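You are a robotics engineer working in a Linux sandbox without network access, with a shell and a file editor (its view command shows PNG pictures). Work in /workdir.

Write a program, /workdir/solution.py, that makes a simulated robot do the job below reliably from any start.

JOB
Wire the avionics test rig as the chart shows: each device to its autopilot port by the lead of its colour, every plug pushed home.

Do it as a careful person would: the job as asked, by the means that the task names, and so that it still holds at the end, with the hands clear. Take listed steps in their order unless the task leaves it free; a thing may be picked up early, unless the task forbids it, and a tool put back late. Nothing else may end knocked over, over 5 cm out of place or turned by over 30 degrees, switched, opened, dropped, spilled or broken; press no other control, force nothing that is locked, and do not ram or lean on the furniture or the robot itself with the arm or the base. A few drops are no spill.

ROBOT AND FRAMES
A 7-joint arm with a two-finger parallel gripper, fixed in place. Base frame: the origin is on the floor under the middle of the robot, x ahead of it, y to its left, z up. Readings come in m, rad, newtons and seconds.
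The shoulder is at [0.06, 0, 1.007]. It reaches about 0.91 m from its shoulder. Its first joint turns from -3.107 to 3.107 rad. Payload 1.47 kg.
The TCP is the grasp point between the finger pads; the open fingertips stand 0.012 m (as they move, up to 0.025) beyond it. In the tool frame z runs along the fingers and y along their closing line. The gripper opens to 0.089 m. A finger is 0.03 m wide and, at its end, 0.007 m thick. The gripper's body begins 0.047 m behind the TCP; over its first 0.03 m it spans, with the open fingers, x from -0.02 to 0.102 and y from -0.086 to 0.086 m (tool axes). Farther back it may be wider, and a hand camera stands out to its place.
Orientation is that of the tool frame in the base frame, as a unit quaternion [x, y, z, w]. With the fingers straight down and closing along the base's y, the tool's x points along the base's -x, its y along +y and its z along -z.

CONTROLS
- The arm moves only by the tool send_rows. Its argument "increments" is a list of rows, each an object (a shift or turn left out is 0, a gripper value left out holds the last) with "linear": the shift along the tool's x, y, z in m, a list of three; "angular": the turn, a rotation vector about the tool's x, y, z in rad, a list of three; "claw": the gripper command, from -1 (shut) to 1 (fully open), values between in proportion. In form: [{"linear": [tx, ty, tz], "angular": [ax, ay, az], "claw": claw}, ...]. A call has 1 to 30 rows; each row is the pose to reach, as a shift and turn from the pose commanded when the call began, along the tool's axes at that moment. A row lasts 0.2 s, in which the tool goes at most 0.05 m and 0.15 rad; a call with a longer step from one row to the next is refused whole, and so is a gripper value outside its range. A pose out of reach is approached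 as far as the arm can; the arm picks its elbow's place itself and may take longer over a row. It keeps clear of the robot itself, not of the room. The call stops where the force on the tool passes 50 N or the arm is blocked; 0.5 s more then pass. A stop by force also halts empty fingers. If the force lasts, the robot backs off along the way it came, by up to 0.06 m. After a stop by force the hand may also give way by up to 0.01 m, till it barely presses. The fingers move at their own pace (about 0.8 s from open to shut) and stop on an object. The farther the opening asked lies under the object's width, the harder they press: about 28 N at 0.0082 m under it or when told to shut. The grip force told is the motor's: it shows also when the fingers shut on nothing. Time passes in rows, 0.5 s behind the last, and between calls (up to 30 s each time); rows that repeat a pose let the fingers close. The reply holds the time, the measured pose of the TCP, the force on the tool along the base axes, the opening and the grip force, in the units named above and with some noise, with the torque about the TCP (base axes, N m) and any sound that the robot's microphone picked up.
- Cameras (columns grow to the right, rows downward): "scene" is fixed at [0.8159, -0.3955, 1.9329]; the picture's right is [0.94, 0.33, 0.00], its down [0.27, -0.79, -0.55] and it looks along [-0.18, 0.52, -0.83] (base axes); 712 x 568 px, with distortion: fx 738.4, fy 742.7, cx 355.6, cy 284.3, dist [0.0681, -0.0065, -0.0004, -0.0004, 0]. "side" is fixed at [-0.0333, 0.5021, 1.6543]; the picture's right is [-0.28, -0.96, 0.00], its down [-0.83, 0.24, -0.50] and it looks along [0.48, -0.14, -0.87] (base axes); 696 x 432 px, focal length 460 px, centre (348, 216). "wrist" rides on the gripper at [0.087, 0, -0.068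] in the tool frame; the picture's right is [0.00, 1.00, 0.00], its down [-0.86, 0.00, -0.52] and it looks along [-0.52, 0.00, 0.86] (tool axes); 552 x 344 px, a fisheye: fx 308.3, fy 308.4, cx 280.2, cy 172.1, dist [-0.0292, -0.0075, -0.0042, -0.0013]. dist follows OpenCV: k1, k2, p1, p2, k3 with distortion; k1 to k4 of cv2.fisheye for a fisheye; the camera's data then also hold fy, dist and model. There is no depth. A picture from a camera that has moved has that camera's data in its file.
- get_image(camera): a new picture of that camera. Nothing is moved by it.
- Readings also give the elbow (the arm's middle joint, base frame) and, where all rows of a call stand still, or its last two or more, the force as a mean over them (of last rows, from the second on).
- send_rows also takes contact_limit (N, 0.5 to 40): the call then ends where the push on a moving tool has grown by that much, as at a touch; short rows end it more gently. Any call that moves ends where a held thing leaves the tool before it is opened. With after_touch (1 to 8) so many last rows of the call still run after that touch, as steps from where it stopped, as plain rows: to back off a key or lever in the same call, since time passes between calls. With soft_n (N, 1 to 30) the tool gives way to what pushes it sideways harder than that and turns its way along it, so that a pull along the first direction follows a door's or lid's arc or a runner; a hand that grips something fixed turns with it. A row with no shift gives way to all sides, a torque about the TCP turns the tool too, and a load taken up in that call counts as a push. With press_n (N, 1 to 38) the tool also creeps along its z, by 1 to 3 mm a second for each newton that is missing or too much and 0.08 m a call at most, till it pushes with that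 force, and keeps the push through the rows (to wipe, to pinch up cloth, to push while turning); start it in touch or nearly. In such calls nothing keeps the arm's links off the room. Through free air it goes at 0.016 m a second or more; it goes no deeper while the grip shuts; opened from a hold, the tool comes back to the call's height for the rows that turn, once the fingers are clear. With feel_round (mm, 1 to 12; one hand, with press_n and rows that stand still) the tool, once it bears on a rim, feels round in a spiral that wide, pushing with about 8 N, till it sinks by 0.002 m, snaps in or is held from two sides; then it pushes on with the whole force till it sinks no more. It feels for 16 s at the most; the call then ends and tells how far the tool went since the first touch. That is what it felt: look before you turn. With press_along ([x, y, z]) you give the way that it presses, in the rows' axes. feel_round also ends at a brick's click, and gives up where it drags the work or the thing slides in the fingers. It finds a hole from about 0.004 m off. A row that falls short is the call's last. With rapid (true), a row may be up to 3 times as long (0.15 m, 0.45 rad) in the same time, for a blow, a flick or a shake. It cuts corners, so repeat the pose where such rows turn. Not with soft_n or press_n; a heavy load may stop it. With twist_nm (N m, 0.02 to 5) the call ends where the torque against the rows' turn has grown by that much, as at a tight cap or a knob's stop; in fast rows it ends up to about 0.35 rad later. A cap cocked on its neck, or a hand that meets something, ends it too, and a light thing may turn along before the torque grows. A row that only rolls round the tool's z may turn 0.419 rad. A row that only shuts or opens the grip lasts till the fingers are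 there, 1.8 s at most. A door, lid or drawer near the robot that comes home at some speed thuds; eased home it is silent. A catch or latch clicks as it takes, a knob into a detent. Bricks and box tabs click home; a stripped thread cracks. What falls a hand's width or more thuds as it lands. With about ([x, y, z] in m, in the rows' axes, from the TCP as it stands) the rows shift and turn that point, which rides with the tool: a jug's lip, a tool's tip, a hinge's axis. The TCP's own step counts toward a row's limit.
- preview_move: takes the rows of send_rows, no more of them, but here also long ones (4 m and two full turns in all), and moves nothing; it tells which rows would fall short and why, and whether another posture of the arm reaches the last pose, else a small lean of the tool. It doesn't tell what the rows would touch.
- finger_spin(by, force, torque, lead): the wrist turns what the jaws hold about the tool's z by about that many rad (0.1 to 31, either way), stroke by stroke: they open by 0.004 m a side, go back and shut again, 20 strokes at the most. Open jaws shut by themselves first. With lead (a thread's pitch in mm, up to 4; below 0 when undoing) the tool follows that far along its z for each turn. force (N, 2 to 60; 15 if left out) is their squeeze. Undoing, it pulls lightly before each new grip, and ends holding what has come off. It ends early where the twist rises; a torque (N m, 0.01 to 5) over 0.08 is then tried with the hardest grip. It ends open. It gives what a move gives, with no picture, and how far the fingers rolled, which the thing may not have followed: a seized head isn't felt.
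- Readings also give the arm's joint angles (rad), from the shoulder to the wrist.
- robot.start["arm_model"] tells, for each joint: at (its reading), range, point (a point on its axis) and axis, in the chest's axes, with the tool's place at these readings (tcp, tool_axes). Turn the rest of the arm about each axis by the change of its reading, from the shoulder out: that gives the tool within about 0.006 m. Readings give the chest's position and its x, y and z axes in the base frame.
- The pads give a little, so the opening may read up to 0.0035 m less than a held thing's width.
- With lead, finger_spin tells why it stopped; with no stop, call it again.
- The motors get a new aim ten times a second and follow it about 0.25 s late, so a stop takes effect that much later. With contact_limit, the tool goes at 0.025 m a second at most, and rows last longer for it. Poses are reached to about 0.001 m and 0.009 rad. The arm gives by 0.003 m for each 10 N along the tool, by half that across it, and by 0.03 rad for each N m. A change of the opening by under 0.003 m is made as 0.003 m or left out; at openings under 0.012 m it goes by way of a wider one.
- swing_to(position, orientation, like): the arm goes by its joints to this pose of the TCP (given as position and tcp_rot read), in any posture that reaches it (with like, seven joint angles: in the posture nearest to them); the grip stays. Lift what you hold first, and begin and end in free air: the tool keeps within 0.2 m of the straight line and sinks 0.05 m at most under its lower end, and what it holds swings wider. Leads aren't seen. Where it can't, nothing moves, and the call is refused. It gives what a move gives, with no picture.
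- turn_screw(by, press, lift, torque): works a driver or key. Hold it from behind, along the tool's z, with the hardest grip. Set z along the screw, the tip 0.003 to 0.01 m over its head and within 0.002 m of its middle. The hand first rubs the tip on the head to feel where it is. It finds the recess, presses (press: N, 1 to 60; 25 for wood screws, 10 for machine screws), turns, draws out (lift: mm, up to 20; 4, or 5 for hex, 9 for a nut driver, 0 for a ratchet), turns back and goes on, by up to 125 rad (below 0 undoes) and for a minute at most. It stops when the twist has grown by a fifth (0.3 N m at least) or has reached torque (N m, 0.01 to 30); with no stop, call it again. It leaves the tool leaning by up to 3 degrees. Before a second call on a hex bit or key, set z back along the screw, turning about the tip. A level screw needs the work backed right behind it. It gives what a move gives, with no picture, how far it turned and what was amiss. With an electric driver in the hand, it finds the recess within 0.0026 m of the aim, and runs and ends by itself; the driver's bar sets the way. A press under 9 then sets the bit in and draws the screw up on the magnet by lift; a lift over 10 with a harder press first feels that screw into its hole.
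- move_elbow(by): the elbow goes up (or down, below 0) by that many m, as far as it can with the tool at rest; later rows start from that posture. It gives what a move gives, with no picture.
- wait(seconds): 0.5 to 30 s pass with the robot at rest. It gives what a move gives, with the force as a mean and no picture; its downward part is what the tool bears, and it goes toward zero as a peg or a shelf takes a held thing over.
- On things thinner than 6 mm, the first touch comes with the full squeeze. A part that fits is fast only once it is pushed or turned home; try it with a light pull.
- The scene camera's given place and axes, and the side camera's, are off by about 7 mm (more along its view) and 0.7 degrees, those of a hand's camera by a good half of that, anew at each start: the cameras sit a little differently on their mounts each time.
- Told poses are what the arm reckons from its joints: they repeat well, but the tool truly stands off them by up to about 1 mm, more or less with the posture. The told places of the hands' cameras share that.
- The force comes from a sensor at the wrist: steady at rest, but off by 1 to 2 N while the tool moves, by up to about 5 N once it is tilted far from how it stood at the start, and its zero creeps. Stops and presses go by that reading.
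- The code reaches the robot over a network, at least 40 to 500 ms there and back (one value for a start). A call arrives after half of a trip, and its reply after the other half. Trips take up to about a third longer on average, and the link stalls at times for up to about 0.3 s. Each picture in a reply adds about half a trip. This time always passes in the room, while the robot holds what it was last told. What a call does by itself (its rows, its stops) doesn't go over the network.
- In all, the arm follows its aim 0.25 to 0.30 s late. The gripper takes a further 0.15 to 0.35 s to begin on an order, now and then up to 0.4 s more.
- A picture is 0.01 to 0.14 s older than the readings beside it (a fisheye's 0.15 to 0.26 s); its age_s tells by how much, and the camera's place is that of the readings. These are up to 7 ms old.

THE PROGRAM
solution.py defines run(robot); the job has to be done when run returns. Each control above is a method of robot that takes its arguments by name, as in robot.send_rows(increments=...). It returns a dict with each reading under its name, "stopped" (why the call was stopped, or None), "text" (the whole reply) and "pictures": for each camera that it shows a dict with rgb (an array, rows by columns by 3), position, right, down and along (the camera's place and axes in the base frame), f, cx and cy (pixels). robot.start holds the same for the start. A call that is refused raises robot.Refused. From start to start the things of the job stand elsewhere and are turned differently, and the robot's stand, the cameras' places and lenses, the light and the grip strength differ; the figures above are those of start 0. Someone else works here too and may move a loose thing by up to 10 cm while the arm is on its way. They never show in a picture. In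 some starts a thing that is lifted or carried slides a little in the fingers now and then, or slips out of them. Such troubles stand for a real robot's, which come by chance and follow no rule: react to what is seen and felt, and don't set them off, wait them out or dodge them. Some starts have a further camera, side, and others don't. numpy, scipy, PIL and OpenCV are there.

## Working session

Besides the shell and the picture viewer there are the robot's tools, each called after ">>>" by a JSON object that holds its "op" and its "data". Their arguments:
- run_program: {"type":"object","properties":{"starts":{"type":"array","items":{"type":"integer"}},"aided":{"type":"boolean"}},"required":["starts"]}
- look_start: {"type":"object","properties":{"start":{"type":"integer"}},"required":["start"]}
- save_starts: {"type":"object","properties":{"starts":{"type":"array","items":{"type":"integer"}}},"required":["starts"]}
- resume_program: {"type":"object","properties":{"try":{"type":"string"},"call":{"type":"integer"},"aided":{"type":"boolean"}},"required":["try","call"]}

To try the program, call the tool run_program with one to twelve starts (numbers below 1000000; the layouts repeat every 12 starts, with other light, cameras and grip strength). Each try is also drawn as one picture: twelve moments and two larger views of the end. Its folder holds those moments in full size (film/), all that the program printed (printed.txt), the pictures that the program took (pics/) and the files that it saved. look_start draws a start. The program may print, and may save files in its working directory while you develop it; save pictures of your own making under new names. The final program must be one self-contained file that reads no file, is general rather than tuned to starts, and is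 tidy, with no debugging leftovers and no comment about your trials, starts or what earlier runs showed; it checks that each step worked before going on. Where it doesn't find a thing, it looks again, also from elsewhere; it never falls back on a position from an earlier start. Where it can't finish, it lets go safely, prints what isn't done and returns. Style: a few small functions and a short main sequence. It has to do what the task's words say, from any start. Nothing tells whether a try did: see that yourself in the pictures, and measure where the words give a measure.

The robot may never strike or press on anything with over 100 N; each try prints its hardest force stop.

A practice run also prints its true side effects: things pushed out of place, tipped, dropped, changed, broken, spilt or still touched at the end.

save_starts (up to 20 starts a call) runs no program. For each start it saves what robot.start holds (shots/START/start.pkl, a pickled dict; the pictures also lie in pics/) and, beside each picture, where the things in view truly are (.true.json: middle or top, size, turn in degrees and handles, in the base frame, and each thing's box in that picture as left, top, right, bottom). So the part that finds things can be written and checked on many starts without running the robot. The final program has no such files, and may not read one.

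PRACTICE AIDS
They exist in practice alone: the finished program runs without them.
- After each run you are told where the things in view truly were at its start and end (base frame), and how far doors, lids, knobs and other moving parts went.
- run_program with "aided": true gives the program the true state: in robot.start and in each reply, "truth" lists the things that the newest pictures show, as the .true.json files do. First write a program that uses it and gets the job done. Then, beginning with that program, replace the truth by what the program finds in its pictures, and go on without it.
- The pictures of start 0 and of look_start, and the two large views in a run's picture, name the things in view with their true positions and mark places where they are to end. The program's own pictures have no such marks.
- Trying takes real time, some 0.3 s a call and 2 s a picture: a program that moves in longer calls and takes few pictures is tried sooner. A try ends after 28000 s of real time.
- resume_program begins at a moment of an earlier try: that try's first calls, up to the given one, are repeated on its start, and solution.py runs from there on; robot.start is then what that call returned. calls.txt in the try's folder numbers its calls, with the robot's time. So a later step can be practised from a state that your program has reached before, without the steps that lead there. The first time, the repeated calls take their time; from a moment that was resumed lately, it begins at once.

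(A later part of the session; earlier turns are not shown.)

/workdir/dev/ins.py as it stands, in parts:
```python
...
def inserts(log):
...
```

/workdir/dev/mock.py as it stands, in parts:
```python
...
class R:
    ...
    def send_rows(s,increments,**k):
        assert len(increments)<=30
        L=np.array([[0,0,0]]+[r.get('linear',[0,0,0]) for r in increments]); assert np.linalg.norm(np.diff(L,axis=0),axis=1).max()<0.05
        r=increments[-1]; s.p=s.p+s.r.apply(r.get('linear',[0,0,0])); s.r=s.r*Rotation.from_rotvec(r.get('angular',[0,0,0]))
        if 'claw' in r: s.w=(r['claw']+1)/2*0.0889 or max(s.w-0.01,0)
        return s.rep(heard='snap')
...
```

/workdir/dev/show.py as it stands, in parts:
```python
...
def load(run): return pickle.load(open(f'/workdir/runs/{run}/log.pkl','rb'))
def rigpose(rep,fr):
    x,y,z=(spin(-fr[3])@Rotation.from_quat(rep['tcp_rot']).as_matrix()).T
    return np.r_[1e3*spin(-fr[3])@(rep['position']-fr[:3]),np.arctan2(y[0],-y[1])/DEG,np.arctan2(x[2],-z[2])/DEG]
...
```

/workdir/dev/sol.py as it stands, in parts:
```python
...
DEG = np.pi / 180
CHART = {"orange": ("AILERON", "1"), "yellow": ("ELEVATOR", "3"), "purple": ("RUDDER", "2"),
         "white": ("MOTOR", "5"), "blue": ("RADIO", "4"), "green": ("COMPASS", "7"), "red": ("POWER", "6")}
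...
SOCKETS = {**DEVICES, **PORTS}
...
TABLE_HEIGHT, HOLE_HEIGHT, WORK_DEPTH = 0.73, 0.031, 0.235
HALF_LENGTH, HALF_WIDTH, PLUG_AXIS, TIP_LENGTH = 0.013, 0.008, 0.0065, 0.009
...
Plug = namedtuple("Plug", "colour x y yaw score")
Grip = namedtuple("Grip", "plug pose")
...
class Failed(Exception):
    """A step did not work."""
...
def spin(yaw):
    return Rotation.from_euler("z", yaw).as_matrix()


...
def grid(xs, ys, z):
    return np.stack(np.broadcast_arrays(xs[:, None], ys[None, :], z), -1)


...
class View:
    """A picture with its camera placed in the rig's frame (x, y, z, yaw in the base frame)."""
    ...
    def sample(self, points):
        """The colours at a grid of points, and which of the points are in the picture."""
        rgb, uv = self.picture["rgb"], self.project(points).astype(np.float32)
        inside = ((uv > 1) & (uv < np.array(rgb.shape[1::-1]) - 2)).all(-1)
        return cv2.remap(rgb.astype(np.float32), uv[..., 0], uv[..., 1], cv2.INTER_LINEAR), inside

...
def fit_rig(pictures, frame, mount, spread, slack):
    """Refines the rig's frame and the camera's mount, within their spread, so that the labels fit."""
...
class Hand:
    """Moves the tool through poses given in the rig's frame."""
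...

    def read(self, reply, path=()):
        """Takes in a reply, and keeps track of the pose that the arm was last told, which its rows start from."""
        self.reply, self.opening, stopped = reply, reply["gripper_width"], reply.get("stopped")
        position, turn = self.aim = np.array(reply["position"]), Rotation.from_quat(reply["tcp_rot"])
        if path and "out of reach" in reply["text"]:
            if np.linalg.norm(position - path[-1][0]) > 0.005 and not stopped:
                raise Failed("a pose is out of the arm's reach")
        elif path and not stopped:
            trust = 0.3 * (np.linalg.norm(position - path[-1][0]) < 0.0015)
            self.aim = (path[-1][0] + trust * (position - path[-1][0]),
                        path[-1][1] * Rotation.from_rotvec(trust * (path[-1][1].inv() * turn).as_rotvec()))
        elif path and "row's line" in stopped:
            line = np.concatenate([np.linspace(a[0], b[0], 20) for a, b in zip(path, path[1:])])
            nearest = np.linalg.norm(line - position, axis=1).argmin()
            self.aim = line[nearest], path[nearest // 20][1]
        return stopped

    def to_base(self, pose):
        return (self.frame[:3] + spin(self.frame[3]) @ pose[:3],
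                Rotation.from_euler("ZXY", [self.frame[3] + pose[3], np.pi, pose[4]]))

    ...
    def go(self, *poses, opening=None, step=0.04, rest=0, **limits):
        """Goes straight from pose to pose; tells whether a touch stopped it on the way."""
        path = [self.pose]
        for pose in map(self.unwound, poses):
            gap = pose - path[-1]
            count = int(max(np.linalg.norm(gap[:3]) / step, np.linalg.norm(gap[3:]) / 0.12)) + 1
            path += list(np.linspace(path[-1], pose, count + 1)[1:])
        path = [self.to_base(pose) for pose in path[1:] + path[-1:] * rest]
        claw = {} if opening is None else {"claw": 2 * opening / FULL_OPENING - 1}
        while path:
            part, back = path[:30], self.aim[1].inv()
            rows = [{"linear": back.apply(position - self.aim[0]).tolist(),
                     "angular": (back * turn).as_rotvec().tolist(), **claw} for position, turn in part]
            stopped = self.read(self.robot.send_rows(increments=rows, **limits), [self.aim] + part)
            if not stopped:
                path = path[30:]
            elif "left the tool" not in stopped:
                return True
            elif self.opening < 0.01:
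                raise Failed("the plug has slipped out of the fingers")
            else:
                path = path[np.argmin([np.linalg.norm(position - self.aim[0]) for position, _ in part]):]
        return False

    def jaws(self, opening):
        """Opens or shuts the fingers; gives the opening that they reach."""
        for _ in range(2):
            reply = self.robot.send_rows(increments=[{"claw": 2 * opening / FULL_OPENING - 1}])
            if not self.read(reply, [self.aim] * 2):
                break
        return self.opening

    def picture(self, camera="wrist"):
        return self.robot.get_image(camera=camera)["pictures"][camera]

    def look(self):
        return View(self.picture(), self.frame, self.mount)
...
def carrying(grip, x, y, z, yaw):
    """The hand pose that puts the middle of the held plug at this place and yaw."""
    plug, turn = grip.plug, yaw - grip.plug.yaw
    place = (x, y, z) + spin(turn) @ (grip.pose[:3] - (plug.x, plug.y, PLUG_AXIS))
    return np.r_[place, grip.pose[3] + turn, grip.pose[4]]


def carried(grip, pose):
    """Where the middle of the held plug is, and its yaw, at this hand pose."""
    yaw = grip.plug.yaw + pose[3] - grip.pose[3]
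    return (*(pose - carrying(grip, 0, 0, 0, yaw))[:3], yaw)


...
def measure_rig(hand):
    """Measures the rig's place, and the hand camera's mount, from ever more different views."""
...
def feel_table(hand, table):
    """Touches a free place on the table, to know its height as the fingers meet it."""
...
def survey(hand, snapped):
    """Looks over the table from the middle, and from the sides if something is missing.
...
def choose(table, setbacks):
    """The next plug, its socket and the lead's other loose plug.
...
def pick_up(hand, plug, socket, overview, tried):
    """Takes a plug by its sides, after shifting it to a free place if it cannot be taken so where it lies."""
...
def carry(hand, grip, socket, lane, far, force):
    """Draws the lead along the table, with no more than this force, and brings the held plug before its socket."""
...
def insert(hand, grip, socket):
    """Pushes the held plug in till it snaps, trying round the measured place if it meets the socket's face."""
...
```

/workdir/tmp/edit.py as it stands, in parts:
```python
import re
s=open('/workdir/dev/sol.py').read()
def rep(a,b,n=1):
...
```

View /workdir/tmp/a.png

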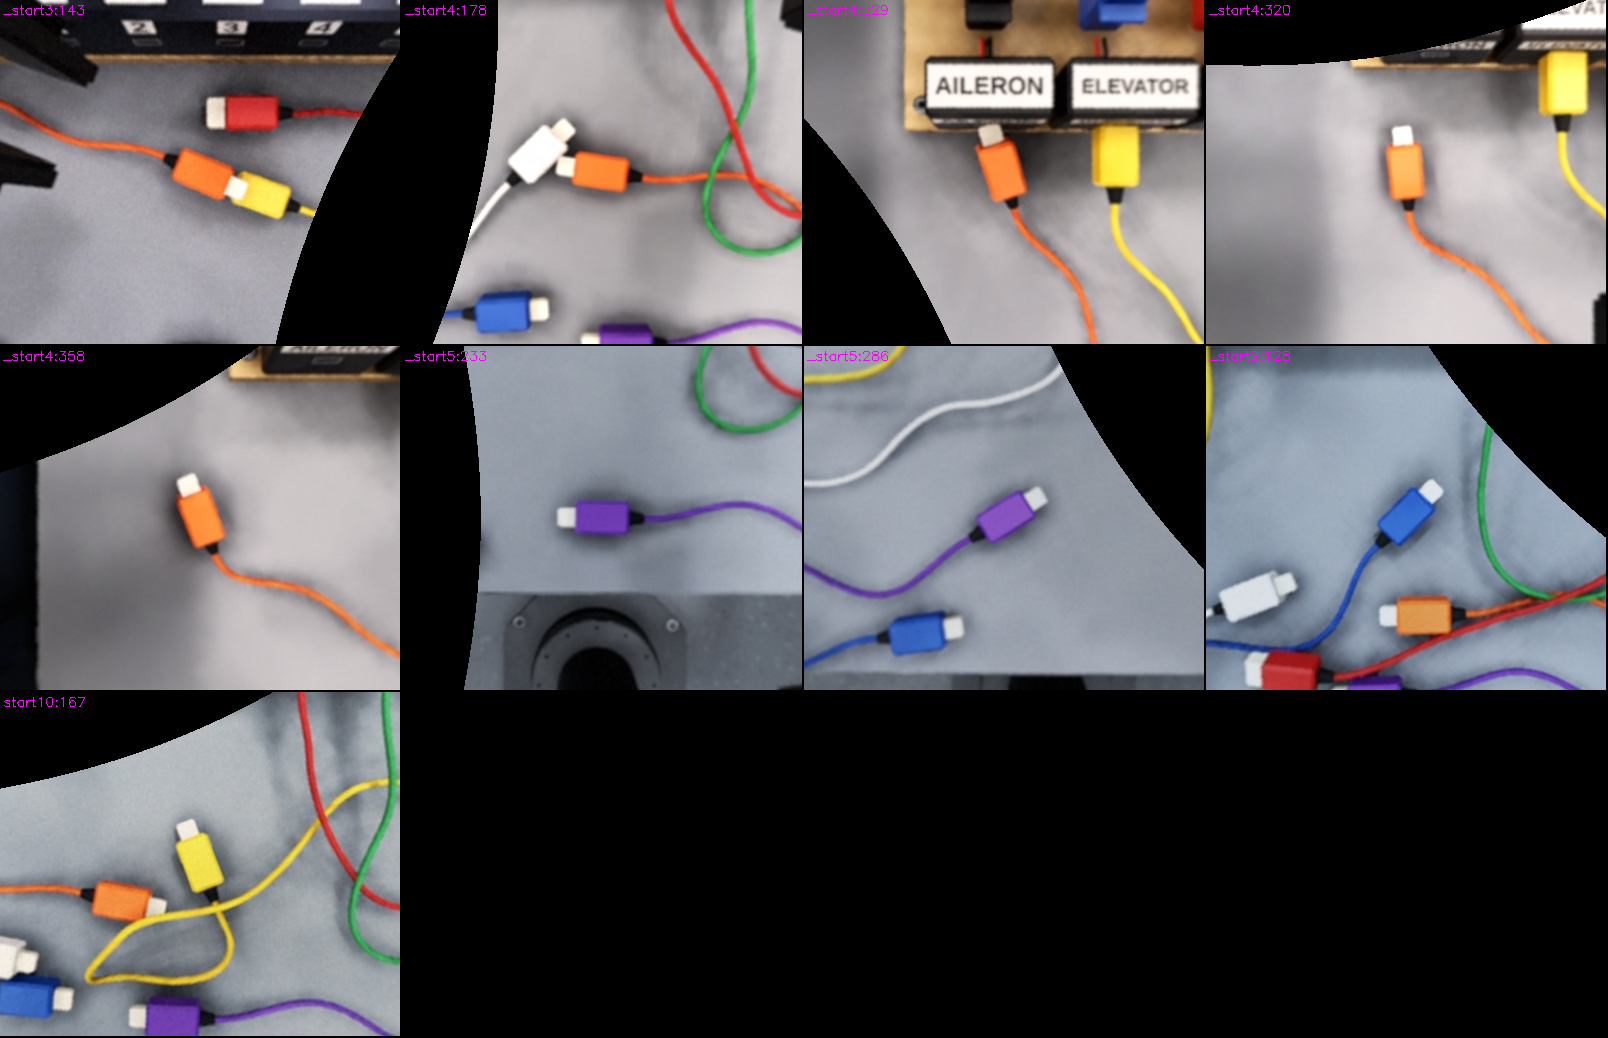

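```bash
cd /workdir; cat > dev/t13.py <<'EOF'
import sys; sys.path.insert(0,'/workdir/dev')
from ins import *
def near(tr,colour,p):
    c=[t for t in tr or [] if t['name']==colour+' plug']
    if not c: return None
    t=min(c,key=lambda t:np.linalg.norm(np.array(t['centre'][:2])-p[:2]))
    return t if np.linalg.norm(np.array(t['centre'][:2])-p[:2])<0.04 else None
if __name__=='__main__':
  for s in (0,3,4,5,6,7,8,9,10,11):
    log=load('010_start%d'%s); print('==',s)
    for d in inserts(log):
        col=d['grip']['plug']['colour']
        if col in('red','green'): continue
        c=d['calls'][0]; n=c[5]
        prev=[e for e in log[:d['i']] if e[0]=='call']
        hov=[e for e in prev if e[1]=='get_image'][-1]; fr=c[4][0]
        pl=d['grip']['plug']; p0=fr[:3]+spin(fr[3])@[pl['x'],pl['y'],0]
        t0=near(hov[3].get('truth'),col,p0); t1=near(c[3].get('truth'),col,np.array(prev[-1][3]['position']))
        tcp=rigpose(prev[-1][3],fr)
        if t1:
            q=1e3*spin(-fr[3])@(np.array(t1['centre'])-fr[:3])
            print(n,d['socket'][:5],t0 and t0['tilt'],t1['tilt'],'tilt%.0f'%tcp[4],'q',np.round(q-[0,SOCKETS[d['socket']]*1e3,0],1),'yaw%.0f'%(t1['yaw']+90-fr[3]/DEG),[(p[2]['contact_limit'],round(rigpose(p[3],p[4][0])[0])) for p in d['pushes']][:3],'' if d['ok'] else 'FAIL', 'truth' in prev[-1][3], '%.0fs'%(prev[-1][3]['time_s']-prev[-2][3]['time_s']))
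EOF
python3 dev/t13.py
```

```text
== 0
40 ELEVA 89 90 tilt6 q [-32.7  -0.2  34.1] yaw1 [(24, -22)]  True 7s
59 3 90 90 tilt6 q [-32.7  -0.2  33.1] yaw-1 [(24, -22)]  True 8s
147 AILER 90 93 tilt6 q [-34.1  -0.1  34.1] yaw0 [(24, -20)]  True 8s
173 1 90 90 tilt6 q [-32.    0.6  33.1] yaw0 [(24, -23)]  True 11s
188 5 90 90 tilt6 q [-31.3  -0.4  33.1] yaw-1 [(24, -23)]  True 12s
204 MOTOR 90 90 tilt6 q [-33.4   0.2  34.1] yaw0 [(24, -21)]  True 1s
220 RUDDE 90 90 tilt6 q [-33.4   0.3  33.1] yaw0 [(24, -23), (36, -19)]  True 15s
237 2 90 91 tilt6 q [-32.7   0.5  33.1] yaw0 [(24, -22)]  True 2s
253 RADIO 90 90 tilt6 q [-32.   -0.8  34.1] yaw-1 [(24, -23)]  True 10s
269 4 90 92 tilt6 q [-32.7   0.4  33.1] yaw0 [(24, -22)]  True 2s
== 3
108 AILER 90 93 tilt6 q [-34.1  -0.6  28.7] yaw1 [(24, -23)]  True 7s
150 1 99 103 tilt6 q [-31.1   0.4  35.7] yaw0 [(24, -33), (24, -31), (24, -29)] FAIL True 1s
== 4
44 ELEVA 90 90 tilt6 q [-31.6  -2.2  31.4] yaw0 [(24, -25)]  True 4s
133 3 90 90 tilt6 q [-33.9  -0.2  30.4] yaw-1 [(24, -22)]  True 9s
185 AILER 90 110 tilt6 q [-31.8  -1.2  24.4] yaw-2 [(24, -30), (24, -29), (36, -18)] FAIL True 6s
204 5 90 90 tilt6 q [-33.7  -1.2  31.4] yaw0 [(24, -22)]  True 10s
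220 MOTOR 90 92 tilt6 q [-31.3  -1.2  31.4] yaw0 [(24, -25)]  True 1s
235 AILER 112 112 tilt6 q [-31.8  -1.2  46.4] yaw0 [(24, -32), (36, -19)] FAIL True 6s
256 RADIO 90 90 tilt6 q [-33.3  -0.2  31.4] yaw0 [(24, -22)]  True 8s
274 4 90 90 tilt6 q [-32.8  -0.2  31.4] yaw0 [(24, -23)]  True 2s
291 RUDDE 90 90 tilt6 q [-33.5  -1.2  31.4] yaw0 [(24, -28), (36, -22)]  True 1s
309 2 90 90 tilt6 q [-33.   -0.2  31.4] yaw0 [(24, -24)]  True 14s
326 AILER 103 104 tilt6 q [-32.8  -1.2  34.4] yaw0 [(24, -38), (24, -37), (24, -37)] FAIL True 5s
364 AILER 108 107 tilt6 q [-31.8  -1.2  35.4] yaw0 [(24, -32), (24, -31), (24, -31)] FAIL True 8s
== 5
85 ELEVA 90 90 tilt6 q [-32.8   2.4  33.4] yaw1 [(24, -23)]  True 8s
104 3 90 90 tilt6 q [-32.1   1.4  34.4] yaw0 [(24, -24)]  True 8s
175 AILER 90 90 tilt6 q [-31.9   2.4  34.4] yaw1 [(24, -27), (36, -22)]  True 8s
192 1 90 90 tilt6 q [-32.3   1.4  34.4] yaw0 [(24, -27), (36, -21)]  True 2s
208 5 90 90 tilt6 q [-31.    1.4  33.4] yaw0 [(24, -24)]  True 10s
224 MOTOR 90 90 tilt6 q [-32.5   1.4  34.4] yaw1 [(24, -23)]  True 1s
240 RUDDE 90 90 tilt6 q [-34.6   2.4  34.4] yaw1 [(24, -28), (24, -30), (24, -29)] FAIL True 15s
276 RUDDE 86 86 tilt6 q [-33.6   1.4  34.4] yaw-1 [(24, -32), (36, -26)]  True 6s
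292 2 90 90 tilt6 q [-32.2   1.4  33.4] yaw0 [(24, -31), (24, -31), (24, -30)] FAIL True 12s
== 6
126 AILER 90 90 tilt6 q [-33.1  -1.   29.6] yaw0 [(24, -23)]  True 8s
152 1 90 90 tilt6 q [-31.    0.4  30.6] yaw-1 [(24, -26)]  True 11s
168 RADIO 90 90 tilt6 q [-34.3   0.4  30.6] yaw0 [(24, -22)]  True 9s
202 RUDDE 90 90 tilt6 q [-32.7   0.1  31.6] yaw0 [(24, -23)]  True 1s
220 2 90 90 tilt6 q [-33.7  -0.4  29.6] yaw0 [(24, -20)]  True 1s
== 7
41 ELEVA 90 90 tilt6 q [-32.9   0.1  31.1] yaw0 [(24, -22)]  True 5s
97 3 90 90 tilt6 q [-31.3   0.1  31.1] yaw0 [(24, -22)]  True 9s
227 3 90 90 tilt6 q [-31.3   0.1  31.1] yaw-1 [(24, -27)]  True 1s
242 5 90 90 tilt6 q [-32.6   0.   31.1] yaw0 [(24, -20)]  True 12s
258 MOTOR 90 90 tilt6 q [-32.8  -0.2  31.1] yaw0 [(24, -22)]  True 1s
274 AILER 90 90 tilt6 q [-29.4  -0.4  31.1] yaw0 [(24, -29)]  True 10s
290 1 90 90 tilt6 q [-32.    1.   31.1] yaw0 [(24, -22)]  True 2s
306 RUDDE 90 90 tilt6 q [-32.1  -0.7  32.1] yaw0 [(24, -20)]  True 14s
321 2 90 90 tilt6 q [-33.4   0.2  31.1] yaw0 [(24, -20)]  True 13s
337 RADIO 90 90 tilt6 q [-32.5   0.3  31.1] yaw0 [(24, -21)]  True 10s
353 4 90 90 tilt6 q [-34.1   0.8  31.1] yaw0 [(24, -20)]  True 2s
== 8
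66 ELEVA 90 90 tilt6 q [-29.8  -0.1  33. ] yaw-0 [(24, -23)]  True 5s
148 3 90 90 tilt6 q [-33.5  -1.1  32. ] yaw-0 [(24, -29), (24, -21)]  True 10s
167 AILER 90 90 tilt6 q [-31.7  -0.1  32. ] yaw1 [(24, -23)]  True 7s
192 1 89 89 tilt6 q [-34.3   0.9  32. ] yaw-0 [(24, -21)]  True 10s
207 5 90 90 tilt6 q [-34.7  -0.1  33. ] yaw-0 [(24, -29), (24, -29), (24, -20)]  True 13s
229 MOTOR 90 90 tilt6 q [-32.1  -0.1  32. ] yaw-0 [(24, -23)]  True 1s
245 RADIO 90 90 tilt6 q [-35.1  -0.1  32. ] yaw-0 [(24, -22)]  True 9s
261 4 90 90 tilt6 q [-31.6  -0.1  33. ] yaw-0 [(24, -32), (24, -23)]  True 2s
280 RUDDE 90 90 tilt6 q [-32.   -0.1  32. ] yaw-0 [(24, -23)]  True 14s
295 2 89 90 tilt6 q [-26.4  -0.1  32. ] yaw-1 [(24, -36), (24, -35), (24, -26)]  True 11s
== 9
34 ELEVA 90 90 tilt6 q [-30.6   0.7  32.2] yaw1 [(24, -21)]  True 6s
119 3 90 90 tilt6 q [-32.   -0.3  32.2] yaw-0 [(24, -20)]  True 8s
135 RADIO 97 97 tilt6 q [-31.3  -0.3  34.2] yaw-0 [(24, -30), (24, -30), (24, -30)] FAIL True 2s
171 5 90 90 tilt6 q [-32.1  -1.3  32.2] yaw-0 [(24, -20)]  True 12s
187 MOTOR 90 90 tilt6 q [-29.8  -0.3  32.2] yaw-0 [(24, -23)]  True 1s
206 RADIO 96 96 tilt6 q [-31.3  -0.3  33.2] yaw-0 [(24, -27)]  True 5s
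267 4 90 90 tilt6 q [-31.1  -0.3  33.2] yaw1 [(24, -21)]  True 1s
298 RUDDE 90 90 tilt6 q [-30.7  -0.3  33.2] yaw1 [(24, -22)]  True 1s
317 2 90 90 tilt6 q [-31.9  -0.3  33.2] yaw-0 [(24, -20)]  True 12s
348 AILER 90 90 tilt6 q [-29.5  -0.3  33.2] yaw-0 [(24, -22)]  True 8s
364 1 90 90 tilt6 q [-32.9  -0.3  32.2] yaw-0 [(24, -20)]  True 2s
== 10
59 AILER 90 90 tilt6 q [-32.    0.2  32.5] yaw0 [(24, -24), (36, -20)]  True 1s
174 ELEVA 90 100 tilt6 q [-32.6   0.7  33.5] yaw0 [(24, -25), (36, -14)] FAIL True 8s
207 RADIO 90 90 tilt6 q [-33.5   0.9  31.5] yaw0 [(24, -19)]  True 10s
225 4 90 90 tilt6 q [-32.3  -0.1  31.5] yaw0 [(24, -21)]  True 2s
243 RUDDE 90 90 tilt6 q [-32.5   0.6  31.5] yaw0 [(24, -21)]  True 9s
261 3 90 89 tilt6 q [-33.   -0.   31.5] yaw180 [(24, -26)]  True 10s
277 ELEVA 85 85 tilt6 q [-31.2   0.7  32.5] yaw180 [(24, -24), (36, -20)]  True 1s
294 1 90 90 tilt6 q [-33.1   0.1  32.5] yaw-1 [(24, -20)]  True 1s
310 5 90 91 tilt6 q [-34.3  -0.1  31.5] yaw0 [(24, -19)]  True 1s
325 MOTOR 90 90 tilt6 q [-31.    0.4  31.5] yaw0 [(24, -22)]  True 13s
341 2 90 90 tilt6 q [-33.8   0.1  31.5] yaw-1 [(24, -19)]  True 2s
== 11
74 ELEVA 90 91 tilt6 q [-30.7  -1.4  31.5] yaw1 [(24, -23)]  True 6s
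99 3 90 90 tilt6 q [-33.2  -1.4  31.5] yaw-0 [(24, -22)]  True 10s
158 AILER 90 90 tilt6 q [-29.6  -1.4  32.5] yaw-0 [(24, -23)]  True 6s
194 1 90 90 tilt6 q [-32.1  -1.4  31.5] yaw-0 [(24, -21)]  True 12s
209 5 90 90 tilt6 q [-34.4  -1.4  31.5] yaw-0 [(24, -28), (24, -19)]  True 13s
228 MOTOR 90 90 tilt6 q [-31.   -1.4  31.5] yaw-0 [(24, -23)]  True 1s
244 RADIO 90 90 tilt6 q [-33.7  -1.4  31.5] yaw-0 [(24, -19)]  True 8s
260 4 90 90 tilt6 q [-31.3  -1.4  31.5] yaw-0 [(24, -22)]  True 3s
277 RUDDE 90 90 tilt6 q [-30.8  -1.4  31.5] yaw-0 [(24, -22)]  True 1s
292 2 90 90 tilt6 q [-33.2  -0.4  31.5] yaw-0 [(24, -20)]  True 14s
```

```bash
cd /workdir; cp dev/sol.py dev/sol_v3.py; python3 - <<'EOF'
s=open('dev/sol.py').read()
a=s.index('    def read(self, reply, path=()):'); b=s.index('    def to_base(self, pose):')
s=s[:a]+'''    def read(self, reply, goal=None):
        """Takes in a reply, and keeps track of the pose that the arm was last told, which its rows start from."""
        self.reply, self.opening, stopped = reply, reply["gripper_width"], reply.get("stopped")
        position, turn = self.aim = np.array(reply["position"]), Rotation.from_quat(reply["tcp_rot"])
        if goal and not stopped:
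            shift, twist = position - goal[0], (goal[1].inv() * turn).as_rotvec()
            if "out of reach" in reply["text"] and np.linalg.norm(shift) > 0.005:
                raise Failed("a pose is out of the arm's reach")
            if np.linalg.norm(shift) < 0.0015 and np.linalg.norm(twist) < 0.015:
                self.aim = goal[0] + 0.3 * shift, goal[1] * Rotation.from_rotvec(0.3 * twist)
        return stopped

'''+s[b:]
s=s.replace("**limits), [self.aim] + part)","**limits), part[-1])").replace("self.read(reply, [self.aim] * 2)","self.read(reply, self.aim)")
s=s.replace('''    def picture(self, camera="wrist"):
''','''    def picture(self, camera="wrist"):
        """A picture, taken once the arm has come to rest."""
        self.read(self.robot.wait(seconds=0.5), self.aim)
''')
open('dev/sol.py','w').write(s)
EOF
cat > dev/e6.py <<'EOF'

def run(robot):
    hand, setbacks = Hand(robot), {colour: [] for colour in CHART}
    measure_rig(hand)
    overview = survey(hand, set())
    feel_table(hand, overview)
    overview.plugs = [p for p in overview.plugs if p.colour not in ('red', 'green') and p.x < -0.04]
    plug, socket, other = choose(overview, setbacks)
    socket = CHART[plug.colour][1]
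    grip = pick_up(hand, plug, socket, overview, [])
    carry(hand, grip, socket, np.clip(plug.x, -0.19, -0.08), SOCKETS[socket], 6)
    forward = np.array([1, 0, 0, 0, 0])
    mouth = np.array((-HALF_LENGTH - TIP_LENGTH, SOCKETS[socket], HOLE_HEIGHT))
    for y, z, p, force in ((0, 0, 0, 10), (2.5, 0, 0, 10), (0, 3, 0, 10), (-2, -3, 0, 10), (0, 0, 8, 10), (2, 2, 0, 30), (0, 0, -8, 30), (0, 0, 0, 30)):
        touch = carrying(grip, *mouth + (0, y / 1000, z / 1000), 0)
        tip = mouth + (HALF_LENGTH + TIP_LENGTH, y / 1000, z / 1000)
        touch[:3] = tip + Rotation.from_euler('y', -p * DEG).apply(touch[:3] - tip); touch[4] += p * DEG
        hand.go(touch - 0.012 * forward, step=0.01)
        hand.picture()
        hand.go(touch - 0.002 * forward, step=0.01)
        t0 = hand.reply['time_s']
        along = hand.aim[1].inv().apply(spin(hand.frame[3])[:, 0])
        hand.read(robot.send_rows(increments=[{}] * 3, press_n=force, press_along=along.tolist(), feel_round=4))
        r = hand.reply
        print((y, z, p, force), np.round((hand.pose - touch) * [1e3, 1e3, 1e3, 57, 57], 1), '%.0fs' % (r['time_s'] - t0), r['wrist_force'], r.get('heard'), r['stopped'],
              [l for l in r['text'].split('\n') if 'fe' in l or 'sank' in l or 'press' in l][:2])
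        back = hand.pose; back[0] = touch[0] - 0.008
        hand.go(back, step=0.002, contact_limit=38)
        if hand.reply.get('heard') or hand.reply['stopped']: print('   back', hand.reply.get('heard'), hand.reply['stopped'])
        if hand.reply['stopped']: break
    hand.picture()
EOF
cat dev/sol.py dev/e6.py dev/hook.py > solution.py
```

```text
(no output)
```

>>> {"op": "run_program", "data": {"starts": [1,2,5], "aided": true}}

```text
start 1: the program ran to its end; ended at 205 s after 88 calls; force stops 0; side effects: rig yellow lead a is still touched; picture: runs/011_start1/film.png
truly, at the start (base frame, m): orange lead middle [0.748, 0.13, 0.732]; orange plug middle [0.61, 0.245, 0.736], turned 50.0 degrees; orange plug middle [0.886, 0.016, 0.736], turned -130.0 degrees; yellow lead middle [0.669, 0.095, 0.732]; yellow plug middle [0.549, 0.228, 0.736], turned 42.0 degrees; yellow plug middle [0.79, -0.037, 0.736], turned -138.0 degrees; purple lead middle [0.616, 0.04, 0.732]; purple plug middle [0.48, 0.158, 0.736], turned 49.0 degrees; purple plug middle [0.751, -0.077, 0.736], turned -131.0 degrees; white lead middle [0.334, 0.381, 0.732]; white plug middle [0.208, 0.508, 0.736], turned 45.0 degrees; white plug middle [0.461, 0.254, 0.736], turned -135.0 degrees; blue lead middle [0.295, 0.363, 0.732]; blue plug middle [0.166, 0.487, 0.736], turned 46.0 degrees; blue plug middle [0.424, 0.238, 0.736], turned -134.0 degrees; green lead middle [0.453, 0.432, 0.732]
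truly, at the end (base frame, m): orange lead middle [0.748, 0.13, 0.732]; orange plug middle [0.61, 0.245, 0.736], turned 50.0 degrees; orange plug middle [0.886, 0.016, 0.736], turned -130.0 degrees; yellow lead middle [0.574, 0.186, 0.741]; yellow plug middle [0.55, 0.339, 0.763], turned -44.0 degrees; yellow plug middle [0.687, 0.052, 0.736], turned -133.0 degrees; purple lead middle [0.616, 0.04, 0.732]; purple plug middle [0.48, 0.158, 0.736], turned 49.0 degrees; purple plug middle [0.751, -0.077, 0.736], turned -131.0 degrees; white lead middle [0.334, 0.381, 0.732]; white plug middle [0.208, 0.508, 0.736], turned 45.0 degrees; white plug middle [0.461, 0.254, 0.736], turned -135.0 degrees; blue lead middle [0.295, 0.363, 0.732]; blue plug middle [0.166, 0.487, 0.736], turned 46.0 degrees; blue plug middle [0.424, 0.238, 0.736], turned -134.0 degrees; green lead middle [0.453, 0.432, 0.732]
(0, 0, 0, 10) [ 3.1  0.5 -0.1 -0.1 -1.7] 14s [-0.3, -0.8, 0.6] None stopped in row 3: it sank and bears again, or is held from two sides; the commanded pose is now the measured one ['stopped in row 3: it sank and bears again, or is held from two sides; the commanded pose is now the measured one']
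(2.5, 0, 0, 10) [ 2.4 -2.5 -0.4  0.6 -1.5] 9s [-0.9, -0.3, 0.3] None stopped in row 3: it sank and bears again, or is held from two sides; the commanded pose is now the measured one ['stopped in row 3: it sank and bears again, or is held from two sides; the commanded pose is now the measured one']
(0, 3, 0, 10) [ 1.4 -0.1 -3.2  0.5 -1.3] 9s [-0.6, -0.7, -0.1] None stopped in row 3: it sank and bears again, or is held from two sides; the commanded pose is now the measured one ['stopped in row 3: it sank and bears again, or is held from two sides; the commanded pose is now the measured one']
(-2, -3, 0, 10) [ -1.1 -10.2   1.7   0.   -0.3] 8s [-6.7, -4.8, 2.0] None None []
(0, 0, 8, 10) [ 3.   0.5  0.9  0.2 -2.4] 17s [-7.6, -3.6, -2.2] None None []
(2, 2, 0, 30) [ 3.5 -0.5 -1.6 -0.2 -1.8] 17s [-10.6, -9.8, -4.1] None None []
(0, 0, -8, 30) [ 5.6 -1.   4.5  1.5 -8.2] 17s [-6.2, -7.2, 4.3] None None []
(0, 0, 0, 30) [ 7.6 -0.2  4.4  0.4 -9.4] 4s [-1.1, -0.8, -1.1] None stopped in row 3: it sank and bears again, or is held from two sides; the commanded pose is now the measured one ['stopped in row 3: it sank and bears again, or is held from two sides; the commanded pose is now the measured one']
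real 869

start 2: the program ran to its end; ended at 224 s after 89 calls; force stops 0; side effects: rig orange lead a is still touched; picture: runs/011_start2/film.png
truly, at the start (base frame, m): orange lead middle [0.556, -0.276, 0.732]; orange plug middle [0.552, -0.096, 0.736], turned 1.0 degrees; orange plug middle [0.559, -0.455, 0.736], turned -179.0 degrees; yellow lead middle [0.673, -0.239, 0.732]; yellow plug middle [0.671, -0.059, 0.736], turned 1.0 degrees; yellow plug middle [0.675, -0.418, 0.736], turned -179.0 degrees; purple lead middle [0.51, -0.283, 0.732]; purple plug middle [0.509, -0.104, 0.736], turned 0.0 degrees; purple plug middle [0.511, -0.462, 0.736], turned -180.0 degrees; white lead middle [0.641, 0.12, 0.733]; white plug middle [0.675, 0.296, 0.736], turned -11.0 degrees; white plug middle [0.607, -0.056, 0.736], turned 169.0 degrees; blue lead middle [0.548, 0.179, 0.733]; blue plug middle [0.544, 0.357, 0.736], turned 0.0 degrees; blue plug middle [0.549, 0.001, 0.736], turned 178.0 degrees; green lead middle [0.645, 0.19, 0.733]
truly, at the end (base frame, m): orange lead middle [0.576, -0.047, 0.739]; orange plug middle [0.676, 0.073, 0.761], turned -90.0 degrees; orange plug middle [0.54, -0.22, 0.736], turned 172.0 degrees; yellow lead middle [0.673, -0.239, 0.732]; yellow plug middle [0.671, -0.059, 0.736], turned 1.0 degrees; yellow plug middle [0.675, -0.418, 0.736], turned -179.0 degrees; purple lead middle [0.51, -0.283, 0.732]; purple plug middle [0.509, -0.103, 0.736], turned 1.0 degrees; purple plug middle [0.511, -0.462, 0.736], turned -180.0 degrees; white lead middle [0.641, 0.12, 0.733]; white plug middle [0.675, 0.296, 0.736], turned -11.0 degrees; white plug middle [0.607, -0.056, 0.736], turned 169.0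 degrees; blue lead middle [0.548, 0.179, 0.733]; blue plug middle [0.544, 0.357, 0.736], turned 0.0 degrees; blue plug middle [0.549, 0.001, 0.737], turned 179.0 degrees; green lead middle [0.645, 0.19, 0.733]
(0, 0, 0, 10) [ 7.  -0.7 -0.1  0.3 -2. ] 12s [-0.6, 0.1, 0.5] None stopped in row 3: it sank and bears again, or is held from two sides; the commanded pose is now the measured one ['stopped in row 3: it sank and bears again, or is held from two sides; the commanded pose is now the measured one']
(2.5, 0, 0, 10) [ 9.  -3.4  0.6  0.2 -3.8] 15s [-1.5, 0.0, -0.8] None stopped in row 3: it sank and bears again, or is held from two sides; the commanded pose is now the measured one ['stopped in row 3: it sank and bears again, or is held from two sides; the commanded pose is now the measured one']
(0, 3, 0, 10) [ 9.1 -0.2 -0.8 -1.2 -6.9] 15s [-1.1, 0.4, -0.7] None stopped in row 3: it sank and bears again, or is held from two sides; the commanded pose is now the measured one ['stopped in row 3: it sank and bears again, or is held from two sides; the commanded pose is now the measured one']
(-2, -3, 0, 10) [ 6.3  0.7  2.1  0.3 -0.4] 8s [-0.8, 0.4, 0.9] None stopped in row 3: it sank and bears again, or is held from two sides; the commanded pose is now the measured one ['stopped in row 3: it sank and bears again, or is held from two sides; the commanded pose is now the measured one']
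(0, 0, 8, 10) [ 6.8 -1.5  0.6  1.1 -2.7] 18s [-8.5, 7.5, -0.1] None None []
(2, 2, 0, 30) [12.5 -3.2 -1.2  0.5 -6.2] 7s [-0.6, 0.1, 0.0] None stopped in row 3: it sank and bears again, or is held from two sides; the commanded pose is now the measured one ['stopped in row 3: it sank and bears again, or is held from two sides; the commanded pose is now the measured one']
(0, 0, -8, 30) [ 6.5 -0.6 -1.4  0.3 -0.7] 18s [-7.9, 1.0, -1.7] None None []
(0, 0, 0, 30) [13.7 -1.2  0.7  0.2 -5.6] 7s [-1.6, 0.3, 1.6] snap stopped in row 3: it sank and bears again, or is held from two sides; the commanded pose is now the measured one ['stopped in row 3: it sank and bears again, or is held from two sides; the commanded pose is now the measured one']
   back pop None
real 984

start 5: the program ran to its end; ended at 250 s after 94 calls; force stops 0; side effects: rig yellow lead a is still touched; picture: runs/011_start5/film.png
truly, at the start (base frame, m): orange lead middle [0.419, -0.172, 0.732]; orange plug middle [0.419, 0.008, 0.736], turned 0.0 degrees; orange plug middle [0.42, -0.351, 0.736], turned -180.0 degrees; yellow lead middle [0.482, -0.165, 0.732]; yellow plug middle [0.489, 0.014, 0.736], turned -2.0 degrees; yellow plug middle [0.475, -0.344, 0.736], turned 178.0 degrees; purple lead middle [0.357, -0.157, 0.732]; purple plug middle [0.36, 0.022, 0.736], turned -1.0 degrees; purple plug middle [0.354, -0.336, 0.736], turned 179.0 degrees; white lead middle [0.418, 0.287, 0.732]; white plug middle [0.419, 0.466, 0.736], turned 0.0 degrees; white plug middle [0.417, 0.107, 0.736], turned 180.0 degrees; blue lead middle [0.346, 0.287, 0.732]; blue plug middle [0.345, 0.466, 0.736], turned 0.0 degrees; blue plug middle [0.347, 0.108, 0.736], turned -180.0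 degrees; green lead middle [0.519, 0.268, 0.732]
truly, at the end (base frame, m): orange lead middle [0.419, -0.172, 0.732]; orange plug middle [0.419, 0.008, 0.736], turned 0.0 degrees; orange plug middle [0.42, -0.351, 0.736], turned -180.0 degrees; yellow lead middle [0.453, -0.029, 0.739]; yellow plug middle [0.526, 0.101, 0.761], turned -89.0 degrees; yellow plug middle [0.461, -0.204, 0.736], turned -172.0 degrees; purple lead middle [0.357, -0.157, 0.732]; purple plug middle [0.36, 0.022, 0.736], turned -1.0 degrees; purple plug middle [0.354, -0.336, 0.736], turned 179.0 degrees; white lead middle [0.418, 0.287, 0.732]; white plug middle [0.419, 0.466, 0.736], turned 0.0 degrees; white plug middle [0.417, 0.107, 0.736], turned 180.0 degrees; blue lead middle [0.346, 0.287, 0.732]; blue plug middle [0.345, 0.466, 0.736], turned 0.0 degrees; blue plug middle [0.347, 0.108, 0.736], turned -180.0 degrees; green lead middle [0.519, 0.268, 0.732]
(0, 0, 0, 10) [ 3.5 -1.4 -0.5  0.2 -1.6] 13s [-0.5, -0.4, 0.2] None stopped in row 3: it sank and bears again, or is held from two sides; the commanded pose is now the measured one ['stopped in row 3: it sank and bears again, or is held from two sides; the commanded pose is now the measured one']
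(2.5, 0, 0, 10) [ 3.3 -4.2  0.6  1.2 -2.1] 11s [0.2, 0.3, 0.1] None stopped in row 3: it sank and bears again, or is held from two sides; the commanded pose is now the measured one ['stopped in row 3: it sank and bears again, or is held from two sides; the commanded pose is now the measured one']
(0, 3, 0, 10) [ 5.8  0.  -0.3 -1.1 -5.5] 14s [-1.0, -0.1, -0.6] None stopped in row 3: it sank and bears again, or is held from two sides; the commanded pose is now the measured one ['stopped in row 3: it sank and bears again, or is held from two sides; the commanded pose is now the measured one']
(-2, -3, 0, 10) [ 3.6  0.2  4.1  1.1 -1.3] 14s [-0.3, -0.2, 0.1] None stopped in row 3: it sank and bears again, or is held from two sides; the commanded pose is now the measured one ['stopped in row 3: it sank and bears again, or is held from two sides; the commanded pose is now the measured one']
(0, 0, 8, 10) [ 4.3 -1.6  1.   0.  -0.8] 18s [-12.1, -2.6, 12.6] None None []
(2, 2, 0, 30) [ 8.6 -3.4  2.5 -0.  -9.6] 9s [-0.1, -0.5, -0.6] None stopped in row 3: it sank and bears again, or is held from two sides; the commanded pose is now the measured one ['stopped in row 3: it sank and bears again, or is held from two sides; the commanded pose is now the measured one']
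(0, 0, -8, 30) [ 3.1 -0.7 -0.4  0.2 -1. ] 17s [-6.4, 0.2, -3.1] None None []
(0, 0, 0, 30) [12.5 -0.7  1.8  0.6 -9.3] 11s [-0.1, 0.0, -0.3] snap stopped in row 3: it sank and bears again, or is held from two sides; the commanded pose is now the measured one ['stopped in row 3: it sank and bears again, or is held from two sides; the commanded pose is now the measured one']
   back pop None
real 1022
```

```bash
cd /workdir; cat > dev/mkhand.py <<'EOF'
"""collects standoff pictures with truth -> tmp/hand.pkl"""
import sys; sys.path.insert(0,'/workdir/dev')
from t13 import *
D=[]
for run in ['010_start%d'%s for s in (0,3,4,5,6,7,8,9,10,11)]+sys.argv[1:]:
    log=load(run)
    for d in inserts(log):
        c=next(c for c in d['calls'] if c[1]=='get_image'); prev=[e for e in log if e[0]=='call' and e[5]<c[5] and 'position' in e[3]][-1]
        col=d['grip']['plug']['colour']
        D.append(dict(name='%s:%d'%(run[-7:],c[5]),pic=c[3]['pictures']['wrist'],frame=c[4][0],mount=c[4][1],reply={k:v for k,v in prev[3].items() if k!='truth'},
             grip=d['grip'],socket=d['socket'],truth=near(c[3].get('truth'),col,np.array(prev[3]['position'])),first=len(d['pushes'])==1,ok=d['ok'],
             pushes=[(p[2]['contact_limit'],round(rigpose(p[3],p[4][0])[0])) for p in d['pushes']]))
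pickle.dump(D,open('/workdir/tmp/hand.pkl','wb')); print(len(D))
EOF
python3 dev/mkhand.py; python3 - <<'EOF'
import pickle,cv2,numpy as np
D=pickle.load(open('/workdir/tmp/hand.pkl','rb'))
sel=['_start8:207','_start8:261','_start7:69','_start4:235','_start5:276','_start0:204','_start3:40','start11:99']
ims=[cv2.resize(d['pic']['rgb'][140:280,235:325],None,fx=4.5,fy=4.5,interpolation=cv2.INTER_CUBIC) for n in sel for d in D if d['name']==n]
cv2.imwrite('/workdir/tmp/a.png',np.vstack([np.hstack(ims[:4]),np.hstack(ims[4:])])[...,::-1])
EOF
```

```text
130
```

View /workdir/tmp/a.png

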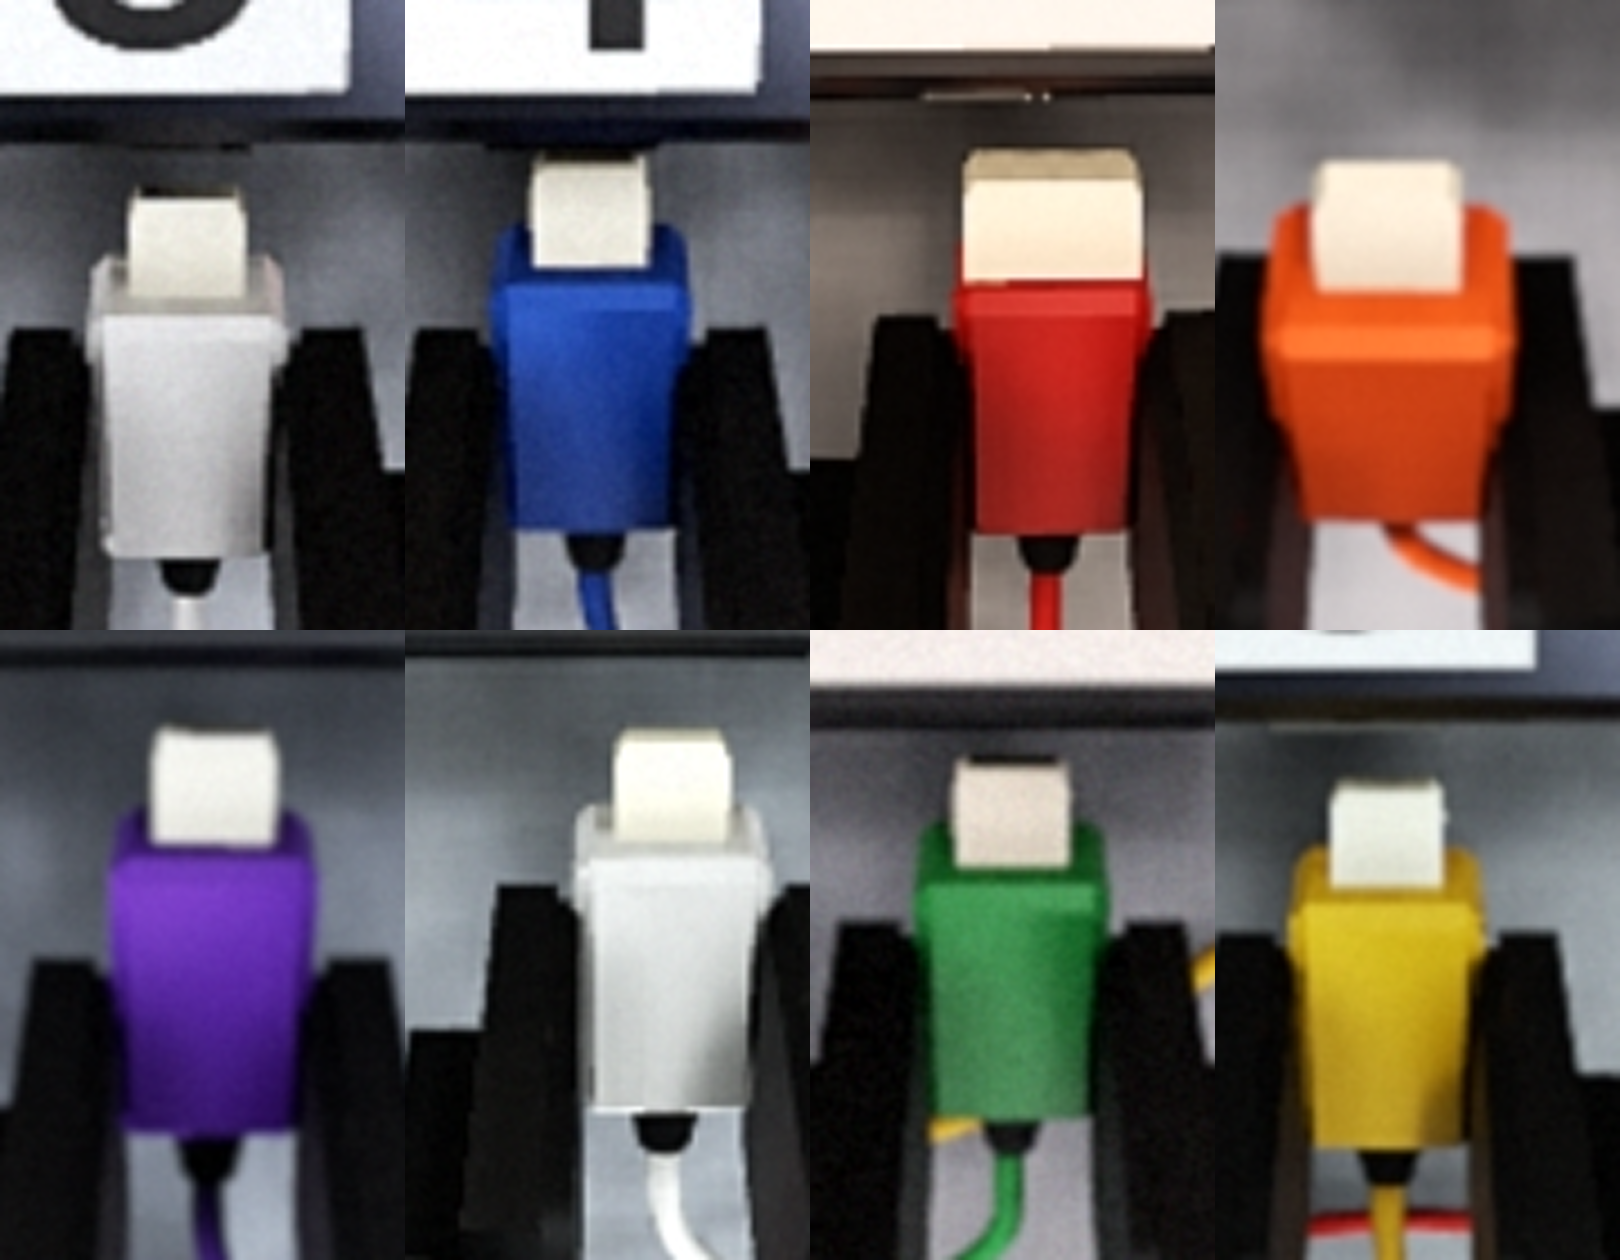

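```bash
cd /workdir; python3 -c "import scipy,cv2,numpy;print(scipy.__version__,cv2.__version__,numpy.__version__)"; cat > dev/t14.py <<'EOF'
import sys,time; sys.path.insert(0,'/workdir/dev')
from show import *
from scipy.optimize import differential_evolution
D=pickle.load(open('/workdir/tmp/hand.pkl','rb'))
def prep(d):
    fr,_=fit_rig([d['pic']],d['frame'],d['mount'],np.r_[[0.002]*3,[1e-6]*7],0.004)
    d['local']=fr; d['view']=View(d['pic'],d['frame'],d['mount'])
    g=d['grip']; grip=Grip(Plug(**g['plug']),g['pose'])
    pose=rigpose(d['reply'],d['frame'])*[1e-3,1e-3,1e-3,DEG,DEG]
    d['exp']=np.array(carried(grip,pose)); d['pose']=pose
for d in D: prep(d)
if __name__=='__main__':
    # rectify onto planes through the plug to read dimensions off level plugs
    ims=[]
    for col in ('blue','red'):
      for w in (0.0022,0.0065):
        acc=[]
        for d in D:
            if d['grip']['plug']['colour']==col and d['name'][:7] in('_start7',) and d['first']:
                pts=grid(np.arange(0.028,-0.024,-0.0001),np.arange(0.012,-0.012,-0.0001),w)+d['exp'][:3]
                im=np.ascontiguousarray(np.uint8(d['view'].sample(pts)[0]))
                for k in range(-20,28,5): cv2.line(im,(0,280-10*k),(12,280-10*k),(255,255,0),1)
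                for k in range(-10,11,5): cv2.line(im,(120-10*k,0),(120-10*k,12),(255,255,0),1)
                ims.append(im); break
    cv2.imwrite('tmp/a.png',np.hstack(ims)[...,::-1])
EOF
python3 dev/t14.py
```

```text
1.16.1 4.12.0 2.3.5
```

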